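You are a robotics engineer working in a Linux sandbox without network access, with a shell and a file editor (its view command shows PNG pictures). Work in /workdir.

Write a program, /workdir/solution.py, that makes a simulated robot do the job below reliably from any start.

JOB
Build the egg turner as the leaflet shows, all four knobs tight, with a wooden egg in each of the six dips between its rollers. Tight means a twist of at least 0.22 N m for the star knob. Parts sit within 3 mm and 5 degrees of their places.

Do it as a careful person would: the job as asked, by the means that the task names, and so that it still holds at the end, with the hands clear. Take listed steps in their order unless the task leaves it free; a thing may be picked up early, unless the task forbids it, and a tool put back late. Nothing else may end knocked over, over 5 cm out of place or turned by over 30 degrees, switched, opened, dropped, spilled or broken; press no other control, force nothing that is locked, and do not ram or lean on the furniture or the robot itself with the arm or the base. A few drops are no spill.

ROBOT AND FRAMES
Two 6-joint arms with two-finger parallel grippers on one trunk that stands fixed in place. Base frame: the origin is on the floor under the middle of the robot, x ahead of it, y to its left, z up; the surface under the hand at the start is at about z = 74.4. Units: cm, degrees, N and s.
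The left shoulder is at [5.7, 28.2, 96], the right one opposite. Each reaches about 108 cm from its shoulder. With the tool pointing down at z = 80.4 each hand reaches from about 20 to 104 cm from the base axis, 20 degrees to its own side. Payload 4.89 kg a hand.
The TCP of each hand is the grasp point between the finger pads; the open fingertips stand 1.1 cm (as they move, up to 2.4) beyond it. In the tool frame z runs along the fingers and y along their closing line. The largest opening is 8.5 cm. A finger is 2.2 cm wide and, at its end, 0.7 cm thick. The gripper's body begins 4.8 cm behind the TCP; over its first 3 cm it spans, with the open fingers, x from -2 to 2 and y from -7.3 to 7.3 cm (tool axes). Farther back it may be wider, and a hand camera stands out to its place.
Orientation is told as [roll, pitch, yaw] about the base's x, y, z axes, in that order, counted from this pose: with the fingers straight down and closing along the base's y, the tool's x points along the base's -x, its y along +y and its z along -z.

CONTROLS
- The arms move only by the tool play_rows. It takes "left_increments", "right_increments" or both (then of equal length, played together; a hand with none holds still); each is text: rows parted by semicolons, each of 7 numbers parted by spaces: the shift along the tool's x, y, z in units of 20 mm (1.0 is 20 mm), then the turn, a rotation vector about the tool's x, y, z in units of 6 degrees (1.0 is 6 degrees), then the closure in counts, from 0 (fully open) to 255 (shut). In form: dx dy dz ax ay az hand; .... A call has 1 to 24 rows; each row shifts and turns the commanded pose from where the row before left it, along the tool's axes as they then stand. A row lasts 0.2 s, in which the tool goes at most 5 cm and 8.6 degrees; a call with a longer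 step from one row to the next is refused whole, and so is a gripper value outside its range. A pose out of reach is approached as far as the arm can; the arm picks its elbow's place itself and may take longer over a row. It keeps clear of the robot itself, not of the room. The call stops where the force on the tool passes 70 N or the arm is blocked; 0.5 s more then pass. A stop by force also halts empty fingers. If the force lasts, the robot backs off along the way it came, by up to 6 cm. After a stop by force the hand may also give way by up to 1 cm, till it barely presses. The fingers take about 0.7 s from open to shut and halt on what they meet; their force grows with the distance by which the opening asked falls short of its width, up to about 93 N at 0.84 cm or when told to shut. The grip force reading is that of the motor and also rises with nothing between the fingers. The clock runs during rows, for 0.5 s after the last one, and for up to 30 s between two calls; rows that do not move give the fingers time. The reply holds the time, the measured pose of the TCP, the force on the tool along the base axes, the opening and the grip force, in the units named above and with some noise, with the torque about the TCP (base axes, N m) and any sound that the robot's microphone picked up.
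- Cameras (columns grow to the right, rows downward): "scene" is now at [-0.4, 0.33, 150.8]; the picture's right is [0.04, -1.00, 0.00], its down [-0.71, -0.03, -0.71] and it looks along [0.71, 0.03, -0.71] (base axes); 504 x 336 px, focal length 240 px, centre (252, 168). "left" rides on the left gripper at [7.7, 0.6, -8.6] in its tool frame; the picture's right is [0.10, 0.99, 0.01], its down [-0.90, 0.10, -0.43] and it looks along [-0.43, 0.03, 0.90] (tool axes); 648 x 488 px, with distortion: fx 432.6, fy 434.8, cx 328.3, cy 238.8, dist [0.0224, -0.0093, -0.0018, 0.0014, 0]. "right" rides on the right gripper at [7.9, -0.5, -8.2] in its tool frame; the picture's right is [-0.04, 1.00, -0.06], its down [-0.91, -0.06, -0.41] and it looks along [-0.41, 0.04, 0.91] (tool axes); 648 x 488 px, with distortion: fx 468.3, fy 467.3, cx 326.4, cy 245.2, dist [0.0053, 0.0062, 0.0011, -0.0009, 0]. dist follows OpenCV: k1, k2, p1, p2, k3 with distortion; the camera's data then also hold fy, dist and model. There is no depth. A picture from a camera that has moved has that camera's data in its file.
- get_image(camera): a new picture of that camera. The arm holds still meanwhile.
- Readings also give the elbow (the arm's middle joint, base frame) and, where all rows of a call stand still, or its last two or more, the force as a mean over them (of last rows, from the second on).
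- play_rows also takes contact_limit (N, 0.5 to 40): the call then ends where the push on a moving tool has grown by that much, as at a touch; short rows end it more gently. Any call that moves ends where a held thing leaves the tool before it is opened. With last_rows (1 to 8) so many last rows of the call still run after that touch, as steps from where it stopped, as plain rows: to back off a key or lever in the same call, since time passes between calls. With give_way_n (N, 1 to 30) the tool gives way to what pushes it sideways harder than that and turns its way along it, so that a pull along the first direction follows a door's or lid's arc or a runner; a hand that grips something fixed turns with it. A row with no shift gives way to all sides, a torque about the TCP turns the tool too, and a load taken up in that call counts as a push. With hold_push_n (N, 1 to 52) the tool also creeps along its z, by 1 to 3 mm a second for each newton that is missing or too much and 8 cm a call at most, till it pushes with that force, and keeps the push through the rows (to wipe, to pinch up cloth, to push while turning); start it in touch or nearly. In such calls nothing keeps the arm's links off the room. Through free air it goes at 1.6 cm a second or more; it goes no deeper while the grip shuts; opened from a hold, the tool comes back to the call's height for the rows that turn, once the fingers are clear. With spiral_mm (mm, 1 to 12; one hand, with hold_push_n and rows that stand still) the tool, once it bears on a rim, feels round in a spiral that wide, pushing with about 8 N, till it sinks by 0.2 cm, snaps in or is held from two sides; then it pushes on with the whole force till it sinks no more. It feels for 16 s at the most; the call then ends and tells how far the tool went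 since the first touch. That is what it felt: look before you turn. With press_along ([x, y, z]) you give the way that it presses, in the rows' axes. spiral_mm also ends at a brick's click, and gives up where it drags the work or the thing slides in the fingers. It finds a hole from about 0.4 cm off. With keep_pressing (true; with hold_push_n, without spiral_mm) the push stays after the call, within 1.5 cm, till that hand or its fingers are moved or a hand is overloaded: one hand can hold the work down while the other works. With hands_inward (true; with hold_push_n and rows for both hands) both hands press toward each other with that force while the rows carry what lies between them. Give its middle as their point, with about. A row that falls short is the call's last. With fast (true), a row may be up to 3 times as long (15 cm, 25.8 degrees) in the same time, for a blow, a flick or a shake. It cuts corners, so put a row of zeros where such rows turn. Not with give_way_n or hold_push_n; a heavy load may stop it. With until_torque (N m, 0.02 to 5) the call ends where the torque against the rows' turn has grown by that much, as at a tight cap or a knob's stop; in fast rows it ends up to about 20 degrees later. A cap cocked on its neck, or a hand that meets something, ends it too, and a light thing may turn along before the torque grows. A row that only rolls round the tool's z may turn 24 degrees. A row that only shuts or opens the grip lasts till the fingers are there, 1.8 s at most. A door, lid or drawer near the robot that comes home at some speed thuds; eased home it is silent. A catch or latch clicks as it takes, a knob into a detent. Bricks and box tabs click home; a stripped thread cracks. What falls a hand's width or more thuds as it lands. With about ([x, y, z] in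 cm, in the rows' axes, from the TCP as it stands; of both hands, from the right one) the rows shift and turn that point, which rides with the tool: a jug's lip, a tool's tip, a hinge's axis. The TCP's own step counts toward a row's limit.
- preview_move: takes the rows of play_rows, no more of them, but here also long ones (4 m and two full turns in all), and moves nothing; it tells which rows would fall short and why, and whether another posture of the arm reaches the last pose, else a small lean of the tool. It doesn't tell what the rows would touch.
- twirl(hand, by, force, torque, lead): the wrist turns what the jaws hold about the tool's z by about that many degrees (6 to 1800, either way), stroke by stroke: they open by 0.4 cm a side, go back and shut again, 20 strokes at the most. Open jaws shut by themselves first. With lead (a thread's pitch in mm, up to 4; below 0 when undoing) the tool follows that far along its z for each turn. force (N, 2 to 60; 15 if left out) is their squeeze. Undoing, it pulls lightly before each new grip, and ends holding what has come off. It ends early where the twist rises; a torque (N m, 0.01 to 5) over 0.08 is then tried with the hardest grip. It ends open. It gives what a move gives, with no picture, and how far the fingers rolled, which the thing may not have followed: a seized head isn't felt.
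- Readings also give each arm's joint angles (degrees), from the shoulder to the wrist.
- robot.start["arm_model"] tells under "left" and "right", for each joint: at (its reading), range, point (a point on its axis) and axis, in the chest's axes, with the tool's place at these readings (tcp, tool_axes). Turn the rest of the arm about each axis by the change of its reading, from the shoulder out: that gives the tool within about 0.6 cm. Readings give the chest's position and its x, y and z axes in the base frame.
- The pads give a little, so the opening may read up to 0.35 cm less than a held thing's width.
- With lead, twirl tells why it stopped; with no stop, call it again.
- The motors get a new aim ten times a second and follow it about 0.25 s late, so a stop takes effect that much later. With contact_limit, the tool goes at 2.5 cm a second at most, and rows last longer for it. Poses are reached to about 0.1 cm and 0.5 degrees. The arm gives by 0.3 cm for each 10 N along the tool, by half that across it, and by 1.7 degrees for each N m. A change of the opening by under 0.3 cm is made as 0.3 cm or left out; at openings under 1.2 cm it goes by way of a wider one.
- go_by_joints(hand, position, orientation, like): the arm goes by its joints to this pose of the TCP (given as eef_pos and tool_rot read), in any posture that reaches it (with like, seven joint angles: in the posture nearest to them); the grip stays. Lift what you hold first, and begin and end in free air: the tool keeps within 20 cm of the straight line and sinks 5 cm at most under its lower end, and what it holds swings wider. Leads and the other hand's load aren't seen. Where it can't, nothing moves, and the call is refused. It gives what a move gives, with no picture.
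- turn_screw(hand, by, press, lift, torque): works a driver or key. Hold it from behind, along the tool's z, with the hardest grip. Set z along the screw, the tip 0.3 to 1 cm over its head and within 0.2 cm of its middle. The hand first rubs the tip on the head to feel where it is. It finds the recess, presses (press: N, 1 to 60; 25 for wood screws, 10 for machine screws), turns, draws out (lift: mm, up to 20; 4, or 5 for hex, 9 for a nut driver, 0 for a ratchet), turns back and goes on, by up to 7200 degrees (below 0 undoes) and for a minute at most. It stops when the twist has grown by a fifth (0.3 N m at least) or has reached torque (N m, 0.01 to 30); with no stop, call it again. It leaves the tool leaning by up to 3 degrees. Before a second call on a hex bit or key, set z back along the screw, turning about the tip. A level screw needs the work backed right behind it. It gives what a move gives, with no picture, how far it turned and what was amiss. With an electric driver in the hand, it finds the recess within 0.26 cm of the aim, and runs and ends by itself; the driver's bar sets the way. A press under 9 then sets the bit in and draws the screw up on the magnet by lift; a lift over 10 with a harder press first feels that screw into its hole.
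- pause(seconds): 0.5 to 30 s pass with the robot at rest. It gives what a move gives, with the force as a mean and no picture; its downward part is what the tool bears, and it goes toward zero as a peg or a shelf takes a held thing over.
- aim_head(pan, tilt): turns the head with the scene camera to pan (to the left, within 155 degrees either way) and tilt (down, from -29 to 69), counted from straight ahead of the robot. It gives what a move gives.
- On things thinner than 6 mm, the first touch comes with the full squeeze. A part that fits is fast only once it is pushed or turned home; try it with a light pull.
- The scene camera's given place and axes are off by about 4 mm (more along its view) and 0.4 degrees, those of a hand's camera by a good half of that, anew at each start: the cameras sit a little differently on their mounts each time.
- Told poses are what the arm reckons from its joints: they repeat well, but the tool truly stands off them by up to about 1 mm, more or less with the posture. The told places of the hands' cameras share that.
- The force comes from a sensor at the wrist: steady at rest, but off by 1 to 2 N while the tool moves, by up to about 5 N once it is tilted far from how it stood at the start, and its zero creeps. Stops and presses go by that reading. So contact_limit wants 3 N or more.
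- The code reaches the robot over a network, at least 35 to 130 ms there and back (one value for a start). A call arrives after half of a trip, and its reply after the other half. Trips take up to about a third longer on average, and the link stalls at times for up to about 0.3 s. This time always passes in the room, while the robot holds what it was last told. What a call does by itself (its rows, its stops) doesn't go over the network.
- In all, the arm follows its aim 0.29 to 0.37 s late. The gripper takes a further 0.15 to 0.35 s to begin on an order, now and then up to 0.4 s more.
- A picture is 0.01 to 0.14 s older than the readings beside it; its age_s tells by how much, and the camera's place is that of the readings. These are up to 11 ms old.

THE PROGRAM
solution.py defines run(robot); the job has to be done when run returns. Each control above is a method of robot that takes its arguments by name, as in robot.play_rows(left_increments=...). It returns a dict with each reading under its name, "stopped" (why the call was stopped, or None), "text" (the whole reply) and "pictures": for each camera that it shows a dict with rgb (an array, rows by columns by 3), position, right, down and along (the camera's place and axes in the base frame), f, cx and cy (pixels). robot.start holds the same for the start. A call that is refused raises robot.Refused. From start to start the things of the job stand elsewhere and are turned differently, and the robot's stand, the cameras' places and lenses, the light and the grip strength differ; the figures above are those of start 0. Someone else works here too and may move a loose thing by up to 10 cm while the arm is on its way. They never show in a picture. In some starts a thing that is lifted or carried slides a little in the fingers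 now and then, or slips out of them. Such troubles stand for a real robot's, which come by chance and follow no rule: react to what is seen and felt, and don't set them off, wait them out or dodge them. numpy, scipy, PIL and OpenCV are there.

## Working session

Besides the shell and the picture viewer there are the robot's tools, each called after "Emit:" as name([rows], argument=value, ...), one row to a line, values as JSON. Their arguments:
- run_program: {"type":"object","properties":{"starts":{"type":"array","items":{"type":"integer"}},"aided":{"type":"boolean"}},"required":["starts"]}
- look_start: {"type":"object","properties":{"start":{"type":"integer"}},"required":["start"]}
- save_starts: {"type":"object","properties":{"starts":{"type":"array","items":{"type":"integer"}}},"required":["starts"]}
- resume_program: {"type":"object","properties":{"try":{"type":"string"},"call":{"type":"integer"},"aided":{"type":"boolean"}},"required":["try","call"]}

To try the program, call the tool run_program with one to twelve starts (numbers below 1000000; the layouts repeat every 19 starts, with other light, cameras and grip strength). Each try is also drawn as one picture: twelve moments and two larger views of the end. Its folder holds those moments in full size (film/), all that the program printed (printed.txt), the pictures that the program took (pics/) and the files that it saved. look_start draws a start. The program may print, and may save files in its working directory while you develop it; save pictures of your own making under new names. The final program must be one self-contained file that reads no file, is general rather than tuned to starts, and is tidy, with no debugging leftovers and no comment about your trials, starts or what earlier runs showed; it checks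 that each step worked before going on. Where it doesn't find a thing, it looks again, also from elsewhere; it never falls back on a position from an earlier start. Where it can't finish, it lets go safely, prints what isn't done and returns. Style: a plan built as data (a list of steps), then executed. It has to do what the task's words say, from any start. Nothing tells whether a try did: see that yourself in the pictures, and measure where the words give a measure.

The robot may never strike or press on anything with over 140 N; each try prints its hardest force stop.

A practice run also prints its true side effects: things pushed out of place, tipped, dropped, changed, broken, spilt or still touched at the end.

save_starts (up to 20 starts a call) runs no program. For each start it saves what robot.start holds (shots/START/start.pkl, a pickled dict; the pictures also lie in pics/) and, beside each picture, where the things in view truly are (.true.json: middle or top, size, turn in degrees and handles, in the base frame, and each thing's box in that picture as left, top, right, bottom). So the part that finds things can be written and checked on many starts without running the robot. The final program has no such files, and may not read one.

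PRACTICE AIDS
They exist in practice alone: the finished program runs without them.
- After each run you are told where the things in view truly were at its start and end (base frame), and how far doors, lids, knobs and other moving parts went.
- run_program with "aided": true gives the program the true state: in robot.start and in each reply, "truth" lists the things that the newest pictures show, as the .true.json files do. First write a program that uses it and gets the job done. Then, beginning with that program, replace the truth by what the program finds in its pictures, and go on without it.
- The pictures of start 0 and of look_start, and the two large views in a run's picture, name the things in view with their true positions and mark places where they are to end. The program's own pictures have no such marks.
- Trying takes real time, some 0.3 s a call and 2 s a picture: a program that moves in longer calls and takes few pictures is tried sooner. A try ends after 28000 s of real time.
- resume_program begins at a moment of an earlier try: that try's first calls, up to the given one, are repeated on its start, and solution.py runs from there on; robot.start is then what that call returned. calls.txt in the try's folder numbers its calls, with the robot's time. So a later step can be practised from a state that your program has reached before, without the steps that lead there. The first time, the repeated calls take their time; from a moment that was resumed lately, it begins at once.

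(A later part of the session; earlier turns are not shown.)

```bash
cd /workdir && cat src/40_parts.py src/50_bench.py
```

```text
# ---------------------------------------------------------------- the kit, at scale 1

# In the board's frame the origin is under its middle, x runs along the rails and y toward the posts.
BOARD_TOP, RAIL_TOP, STRIP_TOP, STUD_TOP, POST_TOP = 1.8, 5.4, 6.5, 7.3, 7.45
STUD_X, PLAIN_ROW, POST_ROW, BAR_ROW = 13.5, -9.7, 6.9, 9.4
NOTCHES = (-9.3, -3.1, 3.1, 9.3)
AXLE_HEIGHT, ROLLER_ROW, WAIST, WHEEL = 4.7, -1.4, 3.5, 10.8


def board_shape():
    shape = prism(oblong(16, 11.4), 0, BOARD_TOP, PALE, crease=True, top_only=True)
    shape += block(-16, 16, -11.4, 11.4, 0, BOARD_TOP)
    for x, y in itertools.product((-STUD_X, STUD_X), (PLAIN_ROW, POST_ROW)):
        shape += lathe([(BOARD_TOP, 0.297), (STUD_TOP, 0.297)], PLAIN).moved(shift(x, y))
    fork = [(1.38, BOARD_TOP), (1.38, POST_TOP), (0.9, POST_TOP), (0.7, POST_TOP - 0.25), (0.7, 6.0)]
    post = prism(fork + [(-x, z) for x, z in fork[::-1]], -0.58, 0.58, PLAIN)
    for x0, x1, top in ((-1.38, 1.38, 6.0), (-1.38, -0.7, POST_TOP), (0.7, 1.38, POST_TOP)):
        post += block(x0, x1, BOARD_TOP, top, -0.58, 0.58)
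    for x in (-6.2, 6.2):
        shape += post.moved(shift(x, BAR_ROW) @ turn(90, 0, 90))
    return shape


def rail_shape():
    notch = [(0.78, 3.58), (0.58, 3.33), (0.58, 2.4), (-0.58, 2.4), (-0.58, 3.33), (-0.78, 3.58)]
    outline = [(-14.8, 3.58), (-14.8, 0.04), (14.8, 0.04), (14.8, 3.58)]
    outline += [(at + x, z) for at in NOTCHES[::-1] for x, z in notch]
    shape = prism(outline, -0.895, 0.895, WOOD).moved(turn(roll=90)) + block(-14.8, 14.8, -0.9, 0.9, 0, 2.4)
    for x0, x1 in zip((-15.45, *NOTCHES), (*NOTCHES, 15.45)):
        shape += block(x0 + 0.65, x1 - 0.65, -0.9, 0.9, 0, 3.52)
    return sum((bore(x, 0.1, 3.5, 0.372, BORE) for x in (-STUD_X, STUD_X)), shape)


def strip_shape():
    shape = prism(oblong(14.81, 0.895), 0.05, 1.07, BLUE) + block(0.42 - STUD_X, STUD_X - 0.42, -0.86, 0.86, 0.05, 1.07)
    for half in (turn(), turn(yaw=180)):
        shape += (block(-14.77, 14.77, 0.42, 0.86, 0.05, 1.07) + block(STUD_X + 0.42, 14.77, -0.86, 0.86, 0.05, 1.07)
                  + bore(STUD_X, 0.25, 0.92, 0.388, BLUE)).moved(half)
    return shape


def bar_shape():
    quarter = [(8.05, -0.585), (8.05, -1.08), (8.8, -1.08), (8.8, -0.585), (11.49, -0.585)]
    half = [(-x, y) for x, y in quarter[::-1]] + quarter
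    return (prism(half + [(-x, -y) for x, y in half], 0.04, 1.17, RED)
            + block(-11.49, 11.49, -0.585, 0.585, 0.04, 1.17)
            + block(8.05, 8.8, -1.08, 1.08, 0.04, 1.17) + block(-8.8, -8.05, -1.08, 1.08, 0.04, 1.17)
            + lathe([(1.2, 0.6), (1.8, 0.8), (2.5, 0.82), (3.1, 0.62)], PLAIN))


def roller_shape():
    body = [(-7, 2.22), (-WAIST, 1.63), (0, 2.22), (WAIST, 1.63), (7, 2.22)]
    return (lathe([(-9.2, 0.49), (-7, 0.49)], PLAIN) + lathe(body, PLAIN) + lathe([(7, 0.49), (10, 0.49)], PLAIN)
            + lathe([(10, 1.59), (11.56, 1.59)], BLACK)).moved(turn(pitch=90))


def knob_shape():
    star = ring(36) * np.tile([1.508, 1.408, 1.268, 1.228, 1.268, 1.408], 6)[:, None]
    return (prism(star, 1.25, 2.3, BLACK) + lathe([(1.25, 1.27), (2.3, 1.27)], BLACK).bulk()
            + lathe([(0, 0.9), (0.7, 0.9)], BLACK) + lathe([(0.7, 0.7), (1.25, 0.7)], BLACK).bulk())


def egg_shape():
    angles = np.radians(np.linspace(-80, 80, 21))
    profile = zip(2.64 * np.sin(angles), 1.97 * np.cos(angles) * (1 - 0.106 * np.sin(angles)))
    return lathe(list(profile), PLAIN).moved(turn(pitch=90))


def slab_shape(x, y, height):
    return prism(oblong(x, y), 0, height, WOOD) + block(-x, x, -y, y, 0, height)


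def patch(tone, height, outline, margin, weight=1.0):
    """A tone that fills an outline but not the margin round it."""
    outline = np.array(outline, float)
    middle = outline.mean(0)
    growth = 1 + margin / np.abs(outline - middle).max(0)
    share = 1 / (growth.prod() - 1)
    return [(tone, height, weight * (1 + share), outline),
            (tone, height, -weight * (1 + share), middle + (outline - middle) * growth)]


@dataclass(eq=False)
class Kind:
    """A kind of thing. Its x axis is its long one."""
    name: str
    number: int          # how many the kit has
    shape: Shape
    rest: float          # the height of its origin over the table
    patches: list        # its colours seen from above: tone, height, weight, outline
    yaws: range          # the turns at which to look for these
    room: tuple          # how far apart two finds have to be, along and across
    tries: list          # the poses, counted from a find, at which to begin a fit
    slack: tuple         # how unsure its pose is before a fit
    falls: list = ()     # the poses, counted from its usual one, in which a fall may leave it
    play: float = 0.0    # how far it can slide lengthwise in its seat
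    proud: float = 0.0   # how far over its seat it may stand before it is screwed down
    ways: tuple = (0,)   # the turns at which to look for it in its seat
    held: tuple = (0.1, 0.02, 0.02, 0, 0, 0)  # how unsure its pose in the fingers is

    @property
    def rolls(self):
        return self.rest > 0

    @property
    def size(self):
        return np.abs(self.shape.corners()).max()

    def steadied(self, pose):
        """The same pose; for a round thing, rolled until its y axis is level."""
        return pose @ turn(roll=-np.degrees(np.arctan2(pose[2, 1], pose[2, 2]))) if self.rolls else pose


def make_kit(scale):
    """The kinds by name, at the size that they have here."""
    flat = (1, 1, 0.02, 0, 0, 3)
    both_ways = [turn(), turn(yaw=180)]
    lengthwise = [shift(x) for x in (0, -1, 1, -2.2, 2.2)]
    body = np.array(oblong(7, 1.9)) - [WHEEL, 0]

    def slab(x, y, height):
        return patch(TABLE, height, oblong(x, y), 1.2, -0.7) + patch(WOOD, height, oblong(x, y), 1.2, 0.6)

    def sides(y, z, roll):
        return [shift(0, side * y, z) @ turn(roll=side * roll) for side in (-1, 1)]

    kinds = [
        Kind("board", 1, board_shape(), 0.0, patch(PALE, BOARD_TOP, oblong(16, 11.4), 2.0, 0.6)
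             + patch(TABLE, BOARD_TOP, oblong(16, 11.4), 2.0, -0.6), range(0, 360, 4), (17, 13), both_ways, flat),
        Kind("roller", 4, roller_shape(), 2.6, patch(BLACK, 0.0, oblong(1.0, 1.6), 1.2, 0.8)
             + [(WOOD, 0.5, 0.15, body), (TABLE, 0.5, -0.4, body)], range(0, 360, 6), (3, 3.5),
             [turn(yaw=yaw) @ shift(-WHEEL) for yaw in sorted(range(-32, 33, 4), key=abs)], (1, 1, 0.3, 0, 1, 5),
             play=0.4),
        Kind("egg", 6, egg_shape(), 2.4, patch(WHITE, 0.0, ring(16) * [2.6, 1.95], 1.0),
             range(0, 180, 15), (3.4, 3.0), both_ways, (1, 1, 0.4, 0, 5, 20),
             [turn(pitch=pitch) for pitch in (-60, 60)], play=0.6, ways=(0, 180)),
        Kind("rail", 2, rail_shape(), 0.0, patch(WOOD, 2.2, oblong(14.8, 1.1), 2.0),
             range(0, 180, 2), (24, 2.1), lengthwise, flat, sides(1.8, 0.9, 90) + [shift(z=3.6) @ turn(roll=180)]),
        Kind("bar", 1, bar_shape(), 0.0, patch(RED, 0.7, oblong(11.5, 0.7), 1.2),
             range(0, 180, 2), (20, 3), lengthwise, flat, sides(0.45, 1.28, 100), play=1.3),
        Kind("strip", 2, strip_shape(), 0.0, patch(BLUE, 0.7, oblong(14.8, 0.9), 1.2),
             range(0, 180, 2), (24, 1.4), lengthwise, flat, sides(0.55, 0.9, 90)[:1]),
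        Kind("knob", 4, knob_shape(), 0.0, patch(BLACK, 1.8, 1.4 * ring(16), 1.2),
             range(1), (1.7, 1.7), [turn(yaw=yaw) for yaw in (0, 20, 40)], (1, 1, 0.02, 0, 0, 20),
             [turn(yaw=yaw) @ shift(-1.4, 0, 1.32) @ turn(pitch=90) @ turn(yaw=30) for yaw in range(0, 360, 60)]
             + [shift(z=2.3) @ turn(roll=180)], proud=0.8, ways=(0, 20, 40), held=(0.15, 0.06, 0.1, 0, 0, 0)),
        Kind("tray", 1, slab_shape(18.45, 3.16, 1.35), 0.0, slab(18.3, 3.1, 1.3),
             range(0, 180, 2), (20, 5), lengthwise, flat),
        Kind("rack", 1, slab_shape(12.2, 8.16, 1.14), 0.0, slab(12.2, 8.2, 1.5),
             range(0, 180, 3), (14, 10), lengthwise, flat),
    ]
    for kind in kinds:
        kind.shape, kind.rest = kind.shape.moved(np.eye(4), scale), scale * kind.rest
        kind.patches = [(tone, scale * z, weight, scale * outline) for tone, z, weight, outline in kind.patches]
        kind.tries, kind.falls = ([scaled(pose, scale) for pose in poses] for poses in (kind.tries, kind.falls))
    return {kind.name: kind for kind in kinds}


# ---------------------------------------------------------------- what is where

SURE = 0.8  # the share of its edges that leaves no doubt of a find


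@dataclass(eq=False)
class Thing:
    kind: Kind
    pose: np.ndarray
    fallen: bool = False  # whether it lies on another face, or on something else than the table

    def shape(self):
        return self.kind.shape.moved(self.pose)

    def middle(self):
        corners = self.kind.shape.corners()
        return carry(self.pose, (corners.min(0) + corners.max(0)) / 2)

    def overlaps(self, other):
        """Whether two finds are of one and the same thing."""
        return all((np.abs(carry(turn(yaw=-yaw_of(pose)), other.middle() - self.middle())[:2]) < self.kind.room).all()
                   for pose in (self.pose, other.pose))


def best_views(views, shape, pose, number):
    """The views that show most of the shape."""
    points = carry(pose, shape.edges[:, :3])[None]
    return sorted(views, key=lambda view: -sample(view.clear, view.project(points)).mean()
                  + 0.005 * np.linalg.norm(place_of(view.pose - pose)))[:number]


class Bench:
    """What is known of the table and the things on it."""

    def __init__(self):
        self.scale = 1.0
        self.kit = make_kit(self.scale)
        self.board = None
        self.first = None    # where the board stood at first
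        self.bare = None     # a map of the distance to anything but bare table
        self.inland = None   # a map of the distance to the table's edge
        self.loose = []      # things on the table, in the base frame
        self.seated = {}     # parts by their seats, in the board's frame

    @property
    def table(self):
        return self.board[2, 3]

    @property
    def back(self):
        """The x beyond which the leaflet stands."""
        return self.first[0, 3] + 11.4 * self.scale

    @property
    def front(self):
        """The middle of the board's near edge, with x pointing across the board."""
        return min((self.board @ turn(yaw=yaw) @ shift(-11.4 * self.scale) for yaw in (90, -90)),
                   key=lambda pose: pose[0, 3])

    def sized(self, seat):
        return shift(*(self.scale * np.array(seat[:3]))) @ turn(yaw=seat[3])

    def place(self, seat):
        return self.board @ self.sized(seat)

    def offset(self, seat):
        """How far a seated part lies off its place, in the seat's axes."""
        return place_of(inv(self.sized(seat)) @ self.seated[seat].pose)

    def seated_shape(self, without=None):
        return sum((thing.shape() for thing in self.seated.values() if thing is not without), Shape())

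    def clutter(self, without=None):
        built = (self.kit["board"].shape + self.seated_shape(without)).bulk().moved(self.board)
        return sum((thing.shape().bulk() for thing in self.loose if thing is not without), built)

    def obstacles(self, without=None):
        leaflet = block(3, 30, -40, 40, 3, 35).moved(shift(self.back, self.first[1, 3], self.table))
        return self.clutter(without) + leaflet

    def summit(self):
        return self.clutter().corners()[:, 2].max()

    def find_board(self, views, height, sized):
        """Search the views for the board; until it is sized, also for its size and the table's height.

        The last two views, which it is fitted to, have to be from one camera.
        """
        kind = self.kit["board"]
        parts = [(tone, round(z + thing.pose[2, 3]), weight / 2, outline @ thing.pose[:2, :2].T + thing.pose[:2, 3])
                 for thing in self.seated.values() for tone, z, weight, outline in thing.kind.patches]
        places = likely_poses(replace(kind, patches=kind.patches + parts), views, height)
        slack = kind.slack if sized else (1, 1, 0.5, 0, 0, 3, 0.05)
        fits = [fit_shape(kind.shape + self.seated_shape(), pose @ change, views[-2:], slack, (24, 12, 6, 3, 2))
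                for pose, *_ in itertools.islice(places, 3) for change in kind.tries]
        fit = max((fit for fit in fits if fit.count > 100), key=lambda fit: fit.support, default=None)
        if not fit or fit.support < (0.65 if self.seated else 0.8):
            raise Trouble("the base board was not found")
        self.board = fit.pose
        self.resize(fit.scale)

    def resize(self, factor):
        self.scale *= factor
        if factor != 1:
            self.kit = make_kit(self.scale)

    def calibrate(self, camera, views, board_top):
        """Learn a camera's seat, its tool's lean and the kit's size from views of the board, whose top was felt."""
        slack = (1, 1, 0, 0, 0, 3, 0.05, 0.3, 0.3, 0.3, 0.4, 0.4, 0.4, 0.2, 0.2)
        for spans in ((16, 8, 4, 3), (4, 3, 2)):
            board = at_height(self.board, board_top - BOARD_TOP * self.scale)
            fit = fit_shape(self.kit["board"].shape, board, views, slack, spans)
            self.board, camera.seat = fit.pose, camera.seat @ fit.seat
            camera.bias[3:5] += fit.lean
            self.resize(fit.scale)
        if fit.support < 0.7:
            raise Trouble("the views of the board do not agree")

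    def track_board(self, *choices):
        """Follow the board's small moves, by the first list of views that shows it well.

        The parts on it help to find it, but have some play.
        """
        own, seated = self.kit["board"].shape, self.seated_shape()
        for views in choices:
            whole = max((fit_shape(own + seated, self.board, views, (0.1, 0.1, 0, 0, 0, 0.5), spans)
                         for spans in ((10, 5, 3), (40, 20, 10, 5, 3))), key=lambda fit: fit.support)
            if whole.support > 0.6:
                moved = apart(whole.pose, self.board) > 0.2 or angle_between(whole.pose, self.board) > 0.7
                fit = fit_shape(own + seated.bulk(), whole.pose if moved else self.board, views,
                                (0.03, 0.03, 0, 0, 0, 0.1), (6, 3, 2))
                note("board", whole.support, fit.support, fit.count, inv(self.board) @ fit.pose)
                self.board = fit.pose
                return
        raise Trouble("the board is not where it was")

    def check_seat(self, kind, seat, views):
        """Enter a seat as filled or as empty, by what the views show there."""
        known, home = self.seated.get(seat), self.sized(seat)
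        around = (self.kit["board"].shape + self.seated_shape(known)).near(place_of(home), kind.size + 6)
        poses = [known.pose] if known else [raised(home, z) for z in np.arange(0, kind.proud + 0.1, 0.4)]
        slack = (1, 1, 0.02 if len(poses) == 1 else 0.3, 0, *kind.slack[4:])
        fit = max((fit_shape(kind.shape + around.moved(inv(start)), self.board @ start, views, slack, (8, 4, 2))
                   for start in (pose @ turn(yaw=yaw) for pose in poses for yaw in kind.ways)),
                  key=lambda fit: fit.support)
        off = place_of(inv(self.board @ home) @ fit.pose)
        note("   seat", kind.name, seat[:2], bool(known), fit.support, fit.count, inv(self.board @ home) @ fit.pose)
        if fit.count < 12:
            return
        if fit.support > (0.5 if known else SURE - 0.05) and abs(off[0]) < kind.play + 0.3 and abs(off[1]) < 0.3:
            self.seated[seat] = Thing(kind, inv(self.board) @ fit.pose)
        elif known:
            del self.seated[seat]

    def search(self, kind, views, known, height, pitches, slack):
        """Fit a kind, lying on any face, wherever the views show its colours and nothing is known yet."""
        def possible(pose):
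            thing = Thing(kind, pose)
            middle = thing.middle()[None]
            return (on_map(self.inland, middle) > 0 and around.distance(middle) > 0.2
                    and not any(map(thing.overlaps, known)))

        def finds_at(pose):
            near = best_views(views, kind.shape, pose @ kind.tries[0], 3)
            starts = [pose @ turn(pitch=pitch) @ change for change in kind.tries for pitch in pitches]
            for lie in [turn(), *kind.falls]:
                fit = max((fit_shape(kind.shape, start @ lie, near[:2], slack, (12, 5, 2), start) for start in starts),
                          key=lambda fit: fit.support)
                if fit.support > 0.45 and possible(fit.pose):
                    hiding = around.near(place_of(fit.pose), kind.size + 3).moved(inv(fit.pose))
                    fit = fit_shape(kind.shape + hiding, fit.pose, near, slack, (4, 2), fit.axes)
                    thing = Thing(kind, kind.steadied(fit.pose), fallen=lie[2, 2] < 1)
                    yield fit.support * fit.count / (fit.count + 8) - 0.02 * thing.fallen, thing

        around, finds = self.obstacles(), []
        places = ([pose for pose in poses if possible(pose @ kind.tries[0])]
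                  for poses in likely_poses(kind, views, self.table + kind.rest + height))
        for poses in itertools.islice(filter(None, places), kind.number - len(known) + 3):
            for pose in poses:
                here = list(finds_at(pose))
                finds += here
                if any(score > SURE for score, _ in here):
                    break
        return finds

    def find(self, kind, views):
        """Enter the loose things of a kind: first those that lie on the table, then any that lean on others."""
        def surest(least):
            things = list(seated)
            for score, thing in sorted(finds, key=lambda pair: -pair[0]):
                if score > least and len(things) < kind.number and not any(map(thing.overlaps, things)):
                    things.append(thing)
                    thing.score = score
            return things

        def doubt(leaning):
            propped = self.clutter().distance(leaning.shape().edges[:, :3]) < 0.7
            return 0.06 if propped else 0.16

        self.loose = [thing for thing in self.loose if thing.kind is not kind]
        seated = [Thing(kind, self.board @ thing.pose) for thing in self.seated.values() if thing.kind is kind]
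        if len(seated) == kind.number:
            return
        finds = self.search(kind, views, seated, 0, [0], kind.slack)
        free = np.maximum(kind.slack, (1, 1, 1, 0 if kind.rolls else 5, 5, 5))
        for height in (0, 2, 4, 6):
            if len(surest(SURE)) < kind.number and (kind.falls or kind.rolls):
                finds += [(score - doubt(thing), replace(thing, fallen=True))
                          for score, thing in self.search(kind, views, surest(SURE), height, [-7, 0, 7], free)]
        self.scored = finds
        self.loose += surest(0.6)[len(seated):]

    def take_stock(self, views):
        """Map the table and find the loose things on it."""
        bare = cv2.medianBlur(np.max([values for values, _ in map_layers(views, TABLE, self.table)], 0), 3) > 0.5
        self.bare = depth_inside(bare)
        _, labels, sizes, _ = cv2.connectedComponentsWithStats(np.uint8(self.bare > 1))
        cells = np.argwhere((labels > 0) & (sizes[labels, cv2.CC_STAT_AREA] > 100 / CELL ** 2))
        top = cv2.fillConvexPoly(np.zeros(bare.shape, np.uint8), cv2.convexHull(np.int32(cells[:, ::-1])), 1)
        self.inland = depth_inside(cv2.dilate(top, np.ones((9, 9))))
        self.loose = []
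        for kind in self.kit.values():
            if kind.name != "board":
                self.find(kind, views)


def depth_inside(mask):
    return CELL * cv2.distanceTransform(np.uint8(mask), cv2.DIST_L2, 5)


def on_map(layer, points):
    return sample(layer, ((points[..., :2] - MAP[0, 0]) / CELL)[None, :, ::-1])[0]
```

```bash
cd /workdir && cat src/60_holds.py; cat tmp/hook.py; cat mk.py; cat tmp/b5.py; cat tq.sh sum.sh
```

```text
# ---------------------------------------------------------------- choosing how to hold a part

DETOUR = 5.0         # what it costs to pass a part to the other hand, or to set it down on the way
STAND_OFF = 9.0      # from where one hand comes to take a part from the other
SWING = 7.5          # the angle between the poses of a turning stroke


@dataclass
class Grip:
    """A way to take a part. Its frame lies between the pads, with y along their closing line and z toward the hand."""
    frame: np.ndarray
    width: float
    depth: float         # how far the fingertips pass the frame's origin
    floor: float         # how far their corners may pass it when the hand leans
    cost: float = 0.0
    drop: float = 0.0    # how far over its seat the part is let go, to keep the fingers clear
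    leans: range = range(-48, 49, 6)

    def tool(self, scale, lean):
        sine, cosine = np.sin(np.radians(abs(lean))), np.cos(np.radians(lean))
        depth = min(self.depth, (scale * self.floor - 1.1 * sine) / cosine)
        return scaled(self.frame, scale) @ turn(pitch=-lean) @ shift(z=tip_length(scale * self.width) - depth) @ DOWN


@dataclass(eq=False)
class Hold:
    """How a hand holds a part."""
    arm: Arm
    kind: Kind
    grip: Grip
    tool: np.ndarray           # the tool's pose in the part's frame
    width: float
    origin: np.ndarray = None  # where the part was taken from


@dataclass(eq=False)
class Visit:
    """A hand's coming to a place of a part, to take it from there or to leave it there."""
    hold: Hold
    thing: Thing
    opening: float
    tools: list      # the tool's poses there
    around: Shape
    strain: float    # what the visit costs at least

    @cached_property
    def cost(self):
        room = self.around.distance(np.vstack([carry(tool, gripper_points(self.opening)) for tool in self.tools]))
        return self.strain + 0.5 * ramp(room, 0.8, 0.3) + 2 * ramp(room, 0.3, 0) + 20 * ramp(room, 0, -0.8)


@dataclass
class Transfer:
    """A way to move a thing."""
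    taking: Visit
    leaving: Visit
    cost: float
    meeting: np.ndarray = None  # the pose at which the thing changes hands, if it does
    staged: bool = False        # whether it is only set down, to be taken anew


@lru_cache
def gripper_points(opening):
    """Points on the outside of the fingers, the gripper and its camera, in the tool frame."""
    half, tip = opening / 2, tip_length(opening)
    outline = [(1.1, half, tip), (1.1, half + 0.7, tip), (1.1, half + 1.5, tip - 0.7),
               (1.1, half + 1.6, tip - 2.0), (1.1, half + 1.8, tip - 3.4), (2.0, half + 2.4, tip - 4.8),
               (2.0, half / 2 + 5.2, -4.8), (2.0, 2.5, -4.8), (2.0, 0.0, -4.8)]
    fingers = [(x, side * y, z) for width, y, z in outline for x in (-width, 0, width) for side in (-1, 1)]
    return np.array(fingers + list(itertools.product(np.arange(-8, 11.1, 1.0), (-2, 0, 2), (-8.0, -11.0))))


@lru_cache
def gripper_shape(opening):
    fingers = Shape(solids=[hull(points) for points in finger_solids(opening)])
    return fingers + block(-4.5, 4.5, -5, 5, -30, -6) + block(-8, 11, -2.5, 2.5, -13, -7.5)


def list_holds(bench, arms, kind, grips):
    return [Hold(arm, kind, grip, grip.tool(bench.scale, lean), bench.scale * grip.width)
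            for arm in arms for grip in grips for lean in grip.leans]


def list_visits(bench, around, holds, thing, gaps, rise=2.5, sweep=(0,), cost=0.0, seating=False):
    """The visits that the arms can make to a thing, turning it through the sweep and lifting it by the rise."""
    around = around.near(thing.middle(), 25)
    poses = [thing.pose @ turn(yaw=-angle) for angle in sweep]
    for hold in holds:
        arm, tools = hold.arm, [raised(pose @ hold.tool, seating * hold.grip.drop) for pose in poses]
        tilt = tilt_of(tools[0] @ DOWN)
        if tilt > 55 or not all(arm.reaches(tool) for tool in [raised(tools[0], rise), *tools]):
            continue
        points = gripper_points(hold.width)
        if (carry(tools[0], points)[:, 2] + 0.1 * (points[:, 2] - tip_length(hold.width))).min() > bench.table:
            stretch, (_, _, _, spin) = arm.posture(tools[0])
            strain = (cost + hold.grip.cost + (tilt / 28) ** 2 + seating * 6 * ramp(tilt, 34, 48)
                      + (spin / 280) ** 2 + 0.4 * ramp(stretch, 65, STRETCH))
            for gap in gaps:
                yield Visit(hold, thing, hold.width + 2 * gap, tools, around, strain + max(gaps) - gap)


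def direct_transfer(takings, leavings):
    """The easiest transfer with one hand, or None."""
    by_hold = {}
    for leaving in leavings:
        by_hold.setdefault(leaving.hold, []).append(leaving)
    pairs = [(taking, leaving) for taking in takings for leaving in by_hold.get(taking.hold, ())]
    best = None
    for taking, leaving in sorted(pairs, key=lambda pair: pair[0].strain + pair[1].strain):
        if best and taking.strain + leaving.strain >= best.cost:
            break
        if not best or taking.cost + leaving.cost < best.cost:
            best = Transfer(taking, leaving, taking.cost + leaving.cost)
    return best


def find_meeting(bench, giving, taking):
    """A pose of the part, high over the table, at which both hands can hold it and come and go; or None."""
    def strain(pose):
        if not all(hold.arm.reaches(pose @ hold.tool) for hold in holds):
            return np.inf
        return sum(((hold.arm.posture(pose @ hold.tool)[1] / [180, 100, 66, 200]) ** 2).sum() for hold in holds)

    def way_is_free(pose, hold, other):
        arm, points = hold.arm, gripper_points(hold.width + 2.5)
        solids = (hold.kind.shape + gripper_shape(other.width).moved(other.tool)).moved(pose)
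        waiting = pose @ hold.tool @ shift(z=-STAND_OFF)
        return arm.reaches(waiting) and all(arm.reaches(tool) and solids.distance(carry(tool, points)) > 2
                                            for tool in arm.line(arm.rest, waiting, 3))

    holds = giving, taking
    middle = shift(*(-place_of(giving.tool + taking.tool) / 2))
    turns = [turn(*angles) @ middle
             for angles in itertools.product(range(0, 360, 15), range(-75, 76, 15), range(0, 360, 15))]
    turns = [pose for pose in turns if all(hold.arm.side * hold.arm.wrist(pose @ hold.tool)[1] > 12 for hold in holds)]
    for before in (5, 12, 20):
        for pose in sorted((shift(bench.front[0, 3] - before, 0, 110) @ pose for pose in turns), key=strain)[:10]:
            if strain(pose) < np.inf and way_is_free(pose, giving, taking) and way_is_free(pose, taking, giving):
                return pose
    return None


def relayed_transfer(bench, takings, leavings):
    """The easiest transfer from one hand to the other, or None."""
    def best_of_each_hold(visits):
        likely = sorted(visits, key=lambda visit: visit.strain)[:1500]
        return {visit.hold: visit for visit in sorted(likely, key=lambda visit: -visit.cost)}.values()

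    transfers = []
    for taking, leaving in itertools.product(best_of_each_hold(takings), best_of_each_hold(leavings)):
        first, second = taking.hold, leaving.hold
        facing = -first.tool[:3, 2] @ second.tool[:3, 2]
        if (first.arm is not second.arm and facing < 0.93
                and np.linalg.norm(first.arm.wrist(first.tool) - second.arm.wrist(second.tool)) > 28):
            cost = DETOUR + taking.cost + leaving.cost + 2 * ramp(facing, 0.7, 0.93)
            transfers.append(Transfer(taking, leaving, cost))
    transfers = sorted(transfers, key=lambda transfer: transfer.cost)[:3000]
    for transfer in transfers:
        first, second = transfer.taking.hold, transfer.leaving.hold
        points = carry(inv(first.tool) @ second.tool, gripper_points(second.width + 1.5))
        room = gripper_shape(first.width + 0.6).distance(points)
        transfer.cost += 3 * ramp(room, 4, 0) + 3 * ramp(room, 0.3, 0) if room > -0.1 else np.inf
    for transfer in sorted(transfers, key=lambda transfer: transfer.cost)[:40]:
        if transfer.cost < np.inf:
            transfer.meeting = find_meeting(bench, transfer.taking.hold, transfer.leaving.hold)
            if transfer.meeting is not None:
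                return transfer
    return None


def easiest(*transfers):
    return min(filter(None, transfers), key=lambda transfer: transfer.cost, default=None)


def free_spots(bench, kind):
    """Poses at which a thing could be set down, those nearest to the robot's middle first."""
    points = kind.shape.edges[::10, :3]
    spots = [shift(x, y, bench.table + kind.rest) @ turn(yaw=yaw)
             for x, y in MAP[::12, ::12][bench.bare[::12, ::12] > 2.5] for yaw in range(0, 360, 45)]
    spots = [spot for spot in spots if on_map(bench.bare, carry(spot, points)).min() > 1.5]
    if len(bench.seated) < 2:
        spots += [bench.place((0, ROLLER_ROW, BOARD_TOP, yaw)) for yaw in (0, 180)]
    return sorted(spots, key=lambda spot: spot[0, 3] + abs(spot[1, 3]))


def choose_transfer(bench, arms, step, seat, things, misses):
    """The easiest way to bring one of the things to the seat, or None. Tool poses that missed before are shunned."""
    def takings_of(thing):
        return list(list_visits(bench, bench.obstacles(thing), holds + rescues, thing, (0.3, 0.55)))

    def any_transfer(ends):
        direct = direct_transfer(takings, ends)
        return direct if direct and direct.cost < DETOUR else easiest(direct, relayed_transfer(bench, takings, ends))

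    kind, around = bench.kit[step.kind], bench.obstacles()
    holds, rescues = (list_holds(bench, arms, kind, grips) for grips in (step.grips, step.rescues))
    takings = sum(map(takings_of, things), [])
    for visit, miss in itertools.product(takings, misses):
        visit.strain += 3 * (apart(visit.tools[0], miss) < 1.5 and angle_between(visit.tools[0], miss) < 25)
    leavings = [visit for change, cost in step.turns
                for visit in list_visits(bench, around, holds, Thing(kind, bench.place(seat) @ change), (0.3,),
                                         step.hover * bench.scale, step.sweep, cost, seating=True)]
    best = any_transfer(leavings)
    if kind.rolls or best and best.cost < DETOUR + 2:
        return best
    stops = []
    for spot in free_spots(bench, kind)[:16]:
        onward = direct_transfer(takings_of(Thing(kind, spot)), leavings)
        if onward and onward.cost < DETOUR + 1:
            stops += list_visits(bench, around, holds, Thing(kind, spot, fallen=True), (0.3,), cost=onward.cost + 2)
    staged = any_transfer(stops)
    return easiest(best, staged and replace(staged, staged=True))


def choose_visit(bench, arms, grips, seat, spans=(0,)):
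    """The easiest visit to a seated part, to turn it clockwise through one of the spans."""
    seated = bench.seated[seat]
    holds, around = list_holds(bench, arms, seated.kind, grips), bench.obstacles(seated)
    visits = [visit for span in spans
              for visit in list_visits(bench, around, holds, Thing(seated.kind, bench.board @ seated.pose), (0.3, 0.6),
                                       sweep=np.arange(0, span + 1, SWING), cost=-span / 100)]
    if not visits:
        raise Trouble(f"the {seated.kind.name} is out of reach")
    return min(sorted(visits, key=lambda visit: visit.strain)[:200], key=lambda visit: visit.cost)


def choose_rest(bench, hold):
    """Where a held part can be set down: where it came from, or else on a free spot."""
    for spot in [hold.origin, *free_spots(bench, hold.kind)]:
        if tilt_of(spot @ hold.tool @ DOWN) < 60 and hold.arm.reaches(spot @ hold.tool):
            return spot
    return levelled(hold.origin)

# ---- development only
import pickle as _pk, time as _tm, traceback as _tb, base64 as _b64, zlib as _zl
_loud=False; _truth=[]; _n=[0]; _calls=[0]; _job=[None]; Thing.score=0
def _fmt(a):
    if isinstance(a,np.ndarray) and a.shape==(4,4): return '<%.2f %.2f %.2f | %.2f %.2f %.2f>'%(*place_of(a),*Rotation.from_matrix(a[:3,:3]).as_euler('xyz',degrees=True))
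    if isinstance(a,(float,np.floating)): return '%.2f'%a
    if isinstance(a,(list,tuple,np.ndarray)): return '['+' '.join(map(_fmt,a))+']'
    return str(a)
def note(*a): print('c%d v%d'%(_calls[0],_n[0]-1),*map(_fmt,a))
def _state(job):
    b=job.bench
    def hold(h): return h and dict(kind=h.kind.name,grip=h.grip.__dict__,tool=h.tool,width=h.width,origin=h.origin)
    return dict(scale=b.scale,board=b.board,loose=[(t.kind.name,t.pose,t.fallen) for t in b.loose],seated={k:(t.kind.name,t.pose) for k,t in b.seated.items()},
        first=b.first,arms={a.name:(a.camera.seat,a.camera.table,a.aim,a.asked,hold(a.hold),a.pose) for a in job.arms},calls=_calls[0],n=_n[0],finished=job.finished,drawn=job.drawn,bias={a.name:a.camera.bias for a in job.arms})
def _bias(b): return b if b.shape==(6,) else np.r_[b[:3,3],0,0,0]
def _restore(job,s):
    b=job.bench; b.resize(s['scale']); b.board=s['board']; b.loose=[Thing(b.kit[k],*p) for k,*p in s['loose']]
    b.seated={q:Thing(b.kit[k],p) for q,(k,p) in s['seated'].items()}; b.first=s.get('first',s['board']); job.finished=s.get('finished',set()); job.drawn=s.get('drawn',bool(s['seated']))
    for k in ('bare','inland'):
        if s.get(k) is not None: setattr(b,k,s[k].astype(np.float32)/20)
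    A=s['arms'] if isinstance(s['arms'],dict) else dict(zip(('left','right'),[(*x,None,None) for x in s['arms']]))
    for a in job.arms:
        a.camera.seat,a.camera.table,a.aim,a.asked,h,_=A[a.name]
        a.camera.bias=_bias(s.get('bias',{}).get(a.name,np.eye(4)))
        if h: a.hold=Hold(a,b.kit[h['kind']],Grip(**h['grip']),h['tool'],h['width'],h['origin'])
    _calls[0],_n[0]=s['calls'],s['n']
def _look(self):
    self.link.call('pause',seconds=.5); r=self.link.robot.get_image(camera=self.name); pic=r["pictures"][self.name]; _calls[0]+=1
    _truth[:]=r.get('truth') or []
    v=View(pic,self.camera,self.told,self.opening); v.id=_n[0]; _n[0]+=1
    d=dict(pic); d['rgb']=cv2.imencode('.png',d['rgb'])[1]
    _pk.dump(dict(pic=d,hand=self.name,told=self.told,tool=self.pose,opening=self.opening,seat=self.camera.seat,bias=self.camera.bias,table=self.camera.table,state=_state(_job[0]),truth=list(_truth)),open('v%03d.pkl'%v.id,'wb'))
    return v
Arm.look=_look
_call=Link.call
class Cap(BaseException): pass
_cap=[2300]
def _counted(self,control,**k):
    if _calls[0]>_cap[0]: raise Cap()
    _calls[0]+=1; r=_call(self,control,**k)
    extra=[l for l in r['text'].split('\n') if 'sound' in l.lower() or 'heard' in l.lower()]
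    if (r['stopped'] and (_loud or 'contact_limit' not in k and 'until_torque' not in k)) or extra: note('REPLY',control,r['stopped'],extra)
    hands=[h for h in ('left','right') if h+'_increments' in k or k.get('hand')==h] or _last[:]
    _last[:]=hands
    with open('log.txt','a') as f:
        for h in hands:
            print('c%d'%_calls[0],'%.1f'%r['clock'],control[:5],h[0],k.get(h+'_increments','').count(';')+1,*['%s=%s'%(a[:5],_fmt(b)) for a,b in k.items() if 'increm' not in a and a!='seconds'],
                  _fmt(r[h+'_eef_pos']),_fmt(r[h+'_tool_rot']),'F',_fmt(r.get(h+'_mean force',r[h+'_ft_force'])),'T',_fmt(r[h+'_ft_torque']),'w',r[h+'_grip_width'],r[h+'_grasp_force'],*['other '+_fmt(a.reading('ft_force')) for a in _job[0].arms if a.pressing and a.name!=h],(r['stopped'] or '')[11:110],file=f)
    return r
_last=['right']
Link.call=_counted
_init=Job.__init__
def _init2(self,robot): _init(self,robot); _job[0]=self
Job.__init__=_init2
_go=Arm.go
def _go2(self,*w,**k):
    _go(self,*w,**k); t=self.within_reach(w[-1])
    if self.asked==0: return
    if np.linalg.norm(place_of(t-self.pose))>.4 or angle_between(t,self.pose)>1.3: note('OFF COURSE',self.name,inv(t)@self.pose,self.posture(t))
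Arm.go=_go2
def checkpoint(text=''):
    s=_state(_job[0]); b=_job[0].bench
    for k in ('bare','inland'):
        if getattr(b,k) is not None: s[k]=np.clip(getattr(b,k)*20,0,255).astype('u1')
    _pk.dump(s,open('ck%d.pkl'%_calls[0],'wb')); note('== CHECKPOINT',text,'clock',_job[0].arms[0].link.reply['clock'],_tm.strftime('%H:%M'))
def _wrap(name):
    f=getattr(Job,name)
    def g(self,*a):
        checkpoint(name+' '+(a[0].kind if a else '')); return f(self,*a)
    setattr(Job,name,g)
    for s in PLAN:
        if s.finish is f: s.finish=g
for _k in ('mount','nudge','tighten','take_stock','stand_down'): _wrap(_k)
def guarded(f):
    def run(robot):
        try: f(robot)
        except Cap: print('CRASH: call cap')
        except Exception: print('CRASH',_tb.format_exc()[-1200:])
        print(' '*3000)
    return run
#!/usr/bin/env python3
"""mk.py [--ck runs/X/ckN.pkl] [extra.py | code ...] : build a development solution.py"""
import sys,glob,base64,zlib
a=sys.argv[1:]; s=''.join(open(f).read() for f in sorted(glob.glob('/workdir/src/*.py')))+open('/workdir/tmp/hook.py').read()
if a and a[0]=='--ck':
    s+='\n_CK=%r\n'%base64.b64encode(zlib.compress(open(glob.glob(a[1])[0],'rb').read()))
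    s+='def resumed(robot):\n    job=Job(robot); _restore(job,_pk.loads(_zl.decompress(_b64.b64decode(_CK)))); return job\n'
    s+='def run(robot):\n    job=resumed(robot); job.carry_out(PLAN); job.stand_down()\n'; a=a[2:]
for f in a: s+='\n'+(open(f).read() if f.endswith('.py') else f+'\n')
s+='\nrun=guarded(run)\n'
open('/workdir/solution.py','w').write(s); compile(s,'solution.py','exec')
import glob,re,numpy as np
for r in sorted(glob.glob('runs/03[168]_*')):
    try: L=open(r+'/printed.txt').read().split('\n')
    except: continue
    E={};H={}
    for l in L:
        m=re.search(r'hold egg \[(\S+) (\S+) .*\] (\w+) <\S+ \S+ \S+ \| (\S+) (\S+) (\S+)> \S+ (\S)',l)
        if m: H[m[1],m[2]]='%s%d/%d/%d%s'%(m[3][0],float(m[4]),float(m[5]),float(m[6]),'' if m[7]=='N' else 'H')
        m=re.search(r'seat egg \[(\S+) (\S+)\] \w+ \S+ \d+ <(\S+) (\S+) (\S+) \| (\S+) (\S+) (\S+)>',l)
        if m: E[m[1],m[2]]=(float(m[3]),(float(m[8])+90)%180-90)
    if E: print(r[5:],' '.join('%.1f'%v[1]+('(%s)'%H.get(k) if abs(v[1])>4 else '') for k,v in E.items()))
#!/bin/bash
for d in /workdir/runs/$1*; do echo "== $(basename $d)"; awk '/ stroke /{printf "%s %s %s: ",$1,$4,$5; on=1} /   torque/{printf "%s ", $4} / tight /{printf "| h=%s w=%s ",$4,$5; done=1} / board .*</{if(done){print $(NF-6),$(NF-5),$NF; done=0}}' $d/printed.txt | sed 's/0\././g' | cut -c1-230; done
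#!/bin/bash
for d in /workdir/runs/$1*; do echo "== $(basename $d) $(grep CHECKPOINT $d/printed.txt | tail -1 | cut -c1-70)"; grep -E -B1 "Setback" $d/printed.txt | grep -v '^--' | cut -c1-130; grep -E "OFF COURSE|Not done|nudge [a-z]* \[|is built" $d/printed.txt | cut -c1-150 | head -12; grep -A30 CRASH $d/printed.txt | grep -v '^ *$' | tail -6; done
```

```bash
cd /workdir && ls runs/040_start154 | grep -v -E '^(v|ck)[0-9]+.pkl' ; ls runs/040_start154/film | head -30; ls runs/040_start154/pics | tail -5; grep -n -A28 "hold egg" runs/040_start154/printed.txt | cut -c1-150 | head -120
```

```text
calls.txt
film
film.png
log.txt
pics
printed.txt
solution.py
00_0s.png
01_54s.png
02_134s.png
03_263s.png
04_411s.png
05_625s.png
06_861s.png
07_1061s.png
08_1308s.png
09_1788s.png
10_2199s.png
11_2614s.png
749_right.png
757_right.json
757_right.png
759_left.json
759_left.png
379:c1316 v112 hold egg [6.20 -4.68 6.40 90] left <-0.26 0.00 1.36 | 0.00 0.00 180.00> 1.71 None
380-c1319 v113 follow egg 1.00 39 <-0.01 0.03 0.04 | 0.01 0.09 0.22>
381-c1322 v114 follow egg 1.00 32 <0.04 -0.02 0.05 | 0.00 0.08 0.03>
382-c1326 v114 width 4.04 4.15
383-c1328 v114 pull 0.60 1.24
384-c1334 v116 in hand 0.98 16 <0.08 -0.00 0.01 | -0.00 0.00 0.00>
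385-c1334 v116 board 0.97 0.97 39 <-0.06 0.00 0.00 | 0.00 0.00 -0.06>
386-c1337 v117 in hand 1.00 16 <0.01 -0.02 0.01 | -0.00 0.00 0.00>
387-c1340 v117 lowered False 0.99
388-c1346 v118 board 0.87 0.77 114 <0.01 0.01 0.00 | 0.00 0.00 -0.03>
389-c1346 v118    seat bar [0 9.40] True 0.98 109 <0.13 0.07 -0.01 | 0.00 0.00 179.92>
390-c1346 v118    seat egg [6.20 -4.68] True 0.90 25 <-0.29 -0.09 0.00 | 0.03 1.51 -177.75>
391-c1346 v118 == CHECKPOINT mount egg clock 2380.60 03:01
392:c1346 v118 hold egg [0 -4.68 6.40 90] left <-0.12 -0.00 1.36 | 0.00 -6.00 180.00> 2.54 None
393-c1349 v119 follow egg 1.00 37 <-0.03 0.01 0.04 | -0.01 0.08 -0.10>
394-c1352 v120 follow egg 1.00 30 <0.04 0.01 0.02 | -0.02 -0.06 -0.22>
395-c1356 v120 width 4.04 4.15
396-c1358 v120 pull 0.60 0.75
397-c1364 v122 in hand 0.99 12 <-0.01 -0.01 0.07 | 0.00 0.00 0.00>
398-c1364 v122 board 0.90 1.00 28 <-0.05 0.00 0.00 | 0.00 0.00 -0.04>
399-c1367 v123 in hand 1.00 12 <0.02 0.01 0.00 | 0.00 0.00 0.00>
400-c1370 v123 lowered False 1.06
401-c1376 v124 board 0.88 0.79 114 <0.03 -0.00 0.00 | 0.00 0.00 -0.02>
402-c1376 v124    seat bar [0 9.40] True 0.98 108 <0.12 0.06 -0.02 | 0.00 0.00 179.96>
403-c1376 v124    seat egg [6.20 -4.68] True 0.95 30 <0.06 -0.12 0.01 | -0.02 1.23 -2.05>
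404-c1376 v124    seat egg [0 -4.68] True 1.00 34 <0.05 -0.05 0.00 | 0.19 9.24 2.34>
405-c1376 v124 == CHECKPOINT mount egg clock 2419.90 03:02
406:c1376 v124 hold egg [-6.20 -4.68 6.40 90] right <0.02 0.00 1.35 | 0.00 12.00 0.00> 3.33 None
407-c1380 v125 follow egg 0.98 47 <0.05 0.04 0.04 | 0.02 -0.07 0.32>
408-c1383 v126 follow egg 1.00 41 <0.01 -0.01 0.10 | -0.01 -0.27 -0.18>
409-c1387 v126 width 4.04 4.15
410-c1389 v126 pull 0.60 0.94
411-c1396 v128 in hand 0.78 23 <-0.02 -0.01 -0.01 | 0.00 0.00 -0.00>
412-c1396 v128 board 0.61 0.31 109 <0.06 -0.00 0.00 | 0.00 0.00 -0.01>
413-c1399 v129 in hand 0.90 23 <0.02 -0.01 -0.01 | 0.00 0.00 -0.00>
414-c1402 v129 lowered False 0.99
415-c1408 v130 board 0.91 0.95 252 <0.00 0.05 0.00 | 0.00 0.00 -0.03>
416-c1408 v130    seat bar [0 9.40] True 0.99 136 <0.12 0.06 -0.02 | 0.00 0.00 179.99>
417-c1408 v130    seat egg [6.20 -4.68] True 0.82 34 <0.10 -0.08 0.01 | 0.08 6.51 -0.61>
418-c1408 v130    seat egg [0 -4.68] True 1.00 34 <-0.03 -0.00 0.02 | 0.22 12.69 2.48>
419-c1408 v130    seat egg [-6.20 -4.68] True 0.92 30 <-0.47 0.03 0.00 | 0.01 -0.45 177.68>
420-c1408 v130 == CHECKPOINT mount egg clock 2471.60 03:03
421:c1408 v130 hold egg [6.20 2.32 6.40 90] left <-0.26 0.00 1.36 | 0.00 0.00 180.00> 2.10 None
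422-c1412 v131 follow egg 1.00 39 <-0.02 0.07 0.01 | -0.00 -0.08 -0.13>
423-c1415 v132 follow egg 1.00 32 <0.01 -0.03 0.03 | -0.00 -0.04 -0.08>
424-c1419 v132 width 4.04 4.15
425-c1421 v132 pull 0.60 0.99
426-c1427 v134 in hand 1.00 16 <0.04 -0.01 0.10 | 0.00 0.00 0.00>
427-c1427 v134 board 0.78 0.94 98 <-0.04 -0.04 0.00 | 0.00 0.00 -0.02>
428-c1430 v135 in hand 0.85 16 <0.00 0.00 0.00 | 0.00 0.00 0.00>
429-c1433 v135 lowered False 1.06
430-c1439 v136 board 0.88 0.77 114 <-0.02 -0.01 0.00 | 0.00 0.00 0.03>
431-c1439 v136    seat bar [0 9.40] True 0.98 105 <0.12 0.06 -0.02 | 0.00 0.00 180.00>
432-c1439 v136    seat egg [6.20 -4.68] True 0.98 34 <0.22 -0.07 -0.00 | 0.33 11.73 0.99>
433-c1439 v136    seat egg [0 -4.68] True 1.00 34 <0.03 -0.05 0.00 | 0.15 13.79 2.18>
434-c1439 v136    seat egg [-6.20 -4.68] True 0.92 30 <-0.04 -0.05 -0.00 | 0.08 2.71 1.01>
435-c1439 v136    seat egg [6.20 2.32] True 1.00 34 <0.12 -0.06 0.00 | 0.00 2.00 0.03>
436-c1439 v136 == CHECKPOINT mount egg clock 2518.00 03:03
437:c1439 v136 hold egg [0 2.32 6.40 90] left <-0.26 0.00 1.36 | 0.00 0.00 180.00> 2.48 None
438-c1442 v137 follow egg 1.00 39 <0.04 -0.07 0.04 | -0.03 0.17 -0.26>
439-c1445 v138 follow egg 1.00 32 <0.03 0.01 0.07 | -0.01 0.21 -0.07>
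440-c1449 v138 width 4.04 4.15
441-c1451 v138 pull 0.60 0.81
442-c1457 v140 in hand 1.00 16 <-0.02 -0.01 0.00 | -0.00 0.00 0.00>
443-c1457 v140 board 0.83 0.80 151 <-0.01 -0.01 0.00 | 0.00 0.00 0.03>
444-c1460 v141 in hand 0.91 16 <0.03 -0.01 0.00 | -0.00 0.00 0.00>
445-c1463 v141 lowered False 1.00
446-c1469 v142 board 0.88 0.78 113 <0.01 -0.01 0.00 | 0.00 0.00 0.01>
447-c1469 v142    seat bar [0 9.40] True 0.97 106 <0.13 0.05 -0.03 | 0.00 0.00 179.97>
448-c1469 v142    seat egg [6.20 -4.68] True 0.94 36 <0.23 -0.06 -0.00 | 0.49 16.29 1.64>
449-c1469 v142    seat egg [0 -4.68] True 1.00 34 <0.05 -0.05 0.00 | 0.14 14.48 2.14>
450-c1469 v142    seat egg [-6.20 -4.68] True 0.91 34 <0.06 -0.07 -0.00 | -0.13 9.40 -1.01>
451-c1469 v142    seat egg [6.20 2.32] True 1.00 34 <0.02 -0.06 0.01 | 0.04 0.47 1.81>
452-c1469 v142    seat egg [0 2.32] True 1.00 37 <-0.12 -0.05 0.00 | 0.15 6.63 2.60>
453-c1469 v142 == CHECKPOINT mount egg clock 2563.40 03:04
454:c1469 v142 hold egg [-6.20 2.32 6.40 90] left <-0.26 0.00 1.36 | 0.00 0.00 0.00> 2.83 None
455-c1472 v143 follow egg 1.00 41 <-0.02 -0.06 0.05 | -0.05 -0.13 -0.69>
456-c1475 v144 follow egg 1.00 32 <-0.04 0.01 0.05 | -0.01 -0.05 -0.16>
457-c1479 v144 width 4.04 4.15
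458-c1481 v144 pull 0.60 1.66
459-c1487 v146 in hand 0.97 14 <0.09 -0.00 0.01 | -0.00 0.00 0.00>
460-c1487 v146 board 0.76 0.96 37 <0.11 0.01 0.00 | 0.00 0.00 0.02>
461-c1490 v147 in hand 0.98 14 <0.13 0.01 0.01 | -0.00 0.00 0.00>
462-c1493 v147 lowered False 0.99
463-c1499 v148 board 0.88 0.88 114 <-0.04 -0.01 0.00 | 0.00 0.00 0.07>
464-c1499 v148    seat bar [0 9.40] True 0.98 106 <0.08 0.06 -0.03 | 0.00 0.00 179.88>
465-c1499 v148    seat egg [6.20 -4.68] True 0.97 37 <0.24 0.01 -0.00 | 0.43 17.78 1.43>
466-c1499 v148    seat egg [0 -4.68] True 1.00 34 <0.07 0.01 -0.00 | 0.05 14.70 1.79>
467-c1499 v148    seat egg [-6.20 -4.68] True 1.00 34 <0.16 -0.01 -0.02 | -0.53 13.19 -3.03>
468-c1499 v148    seat egg [6.20 2.32] True 1.00 32 <0.03 -0.00 0.01 | 0.04 -0.35 1.77>
469-c1499 v148    seat egg [0 2.32] True 1.00 37 <-0.11 0.00 0.00 | 0.14 9.57 2.49>
470-c1499 v148    seat egg [-6.20 2.32] True 1.00 34 <0.02 -0.03 0.00 | -0.14 3.85 -4.16>
471-c1499 v148 == CHECKPOINT stand_down  clock 2609.30 03:04
472-The egg turner is built and loaded.
473-                                                                                                                                                  
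```

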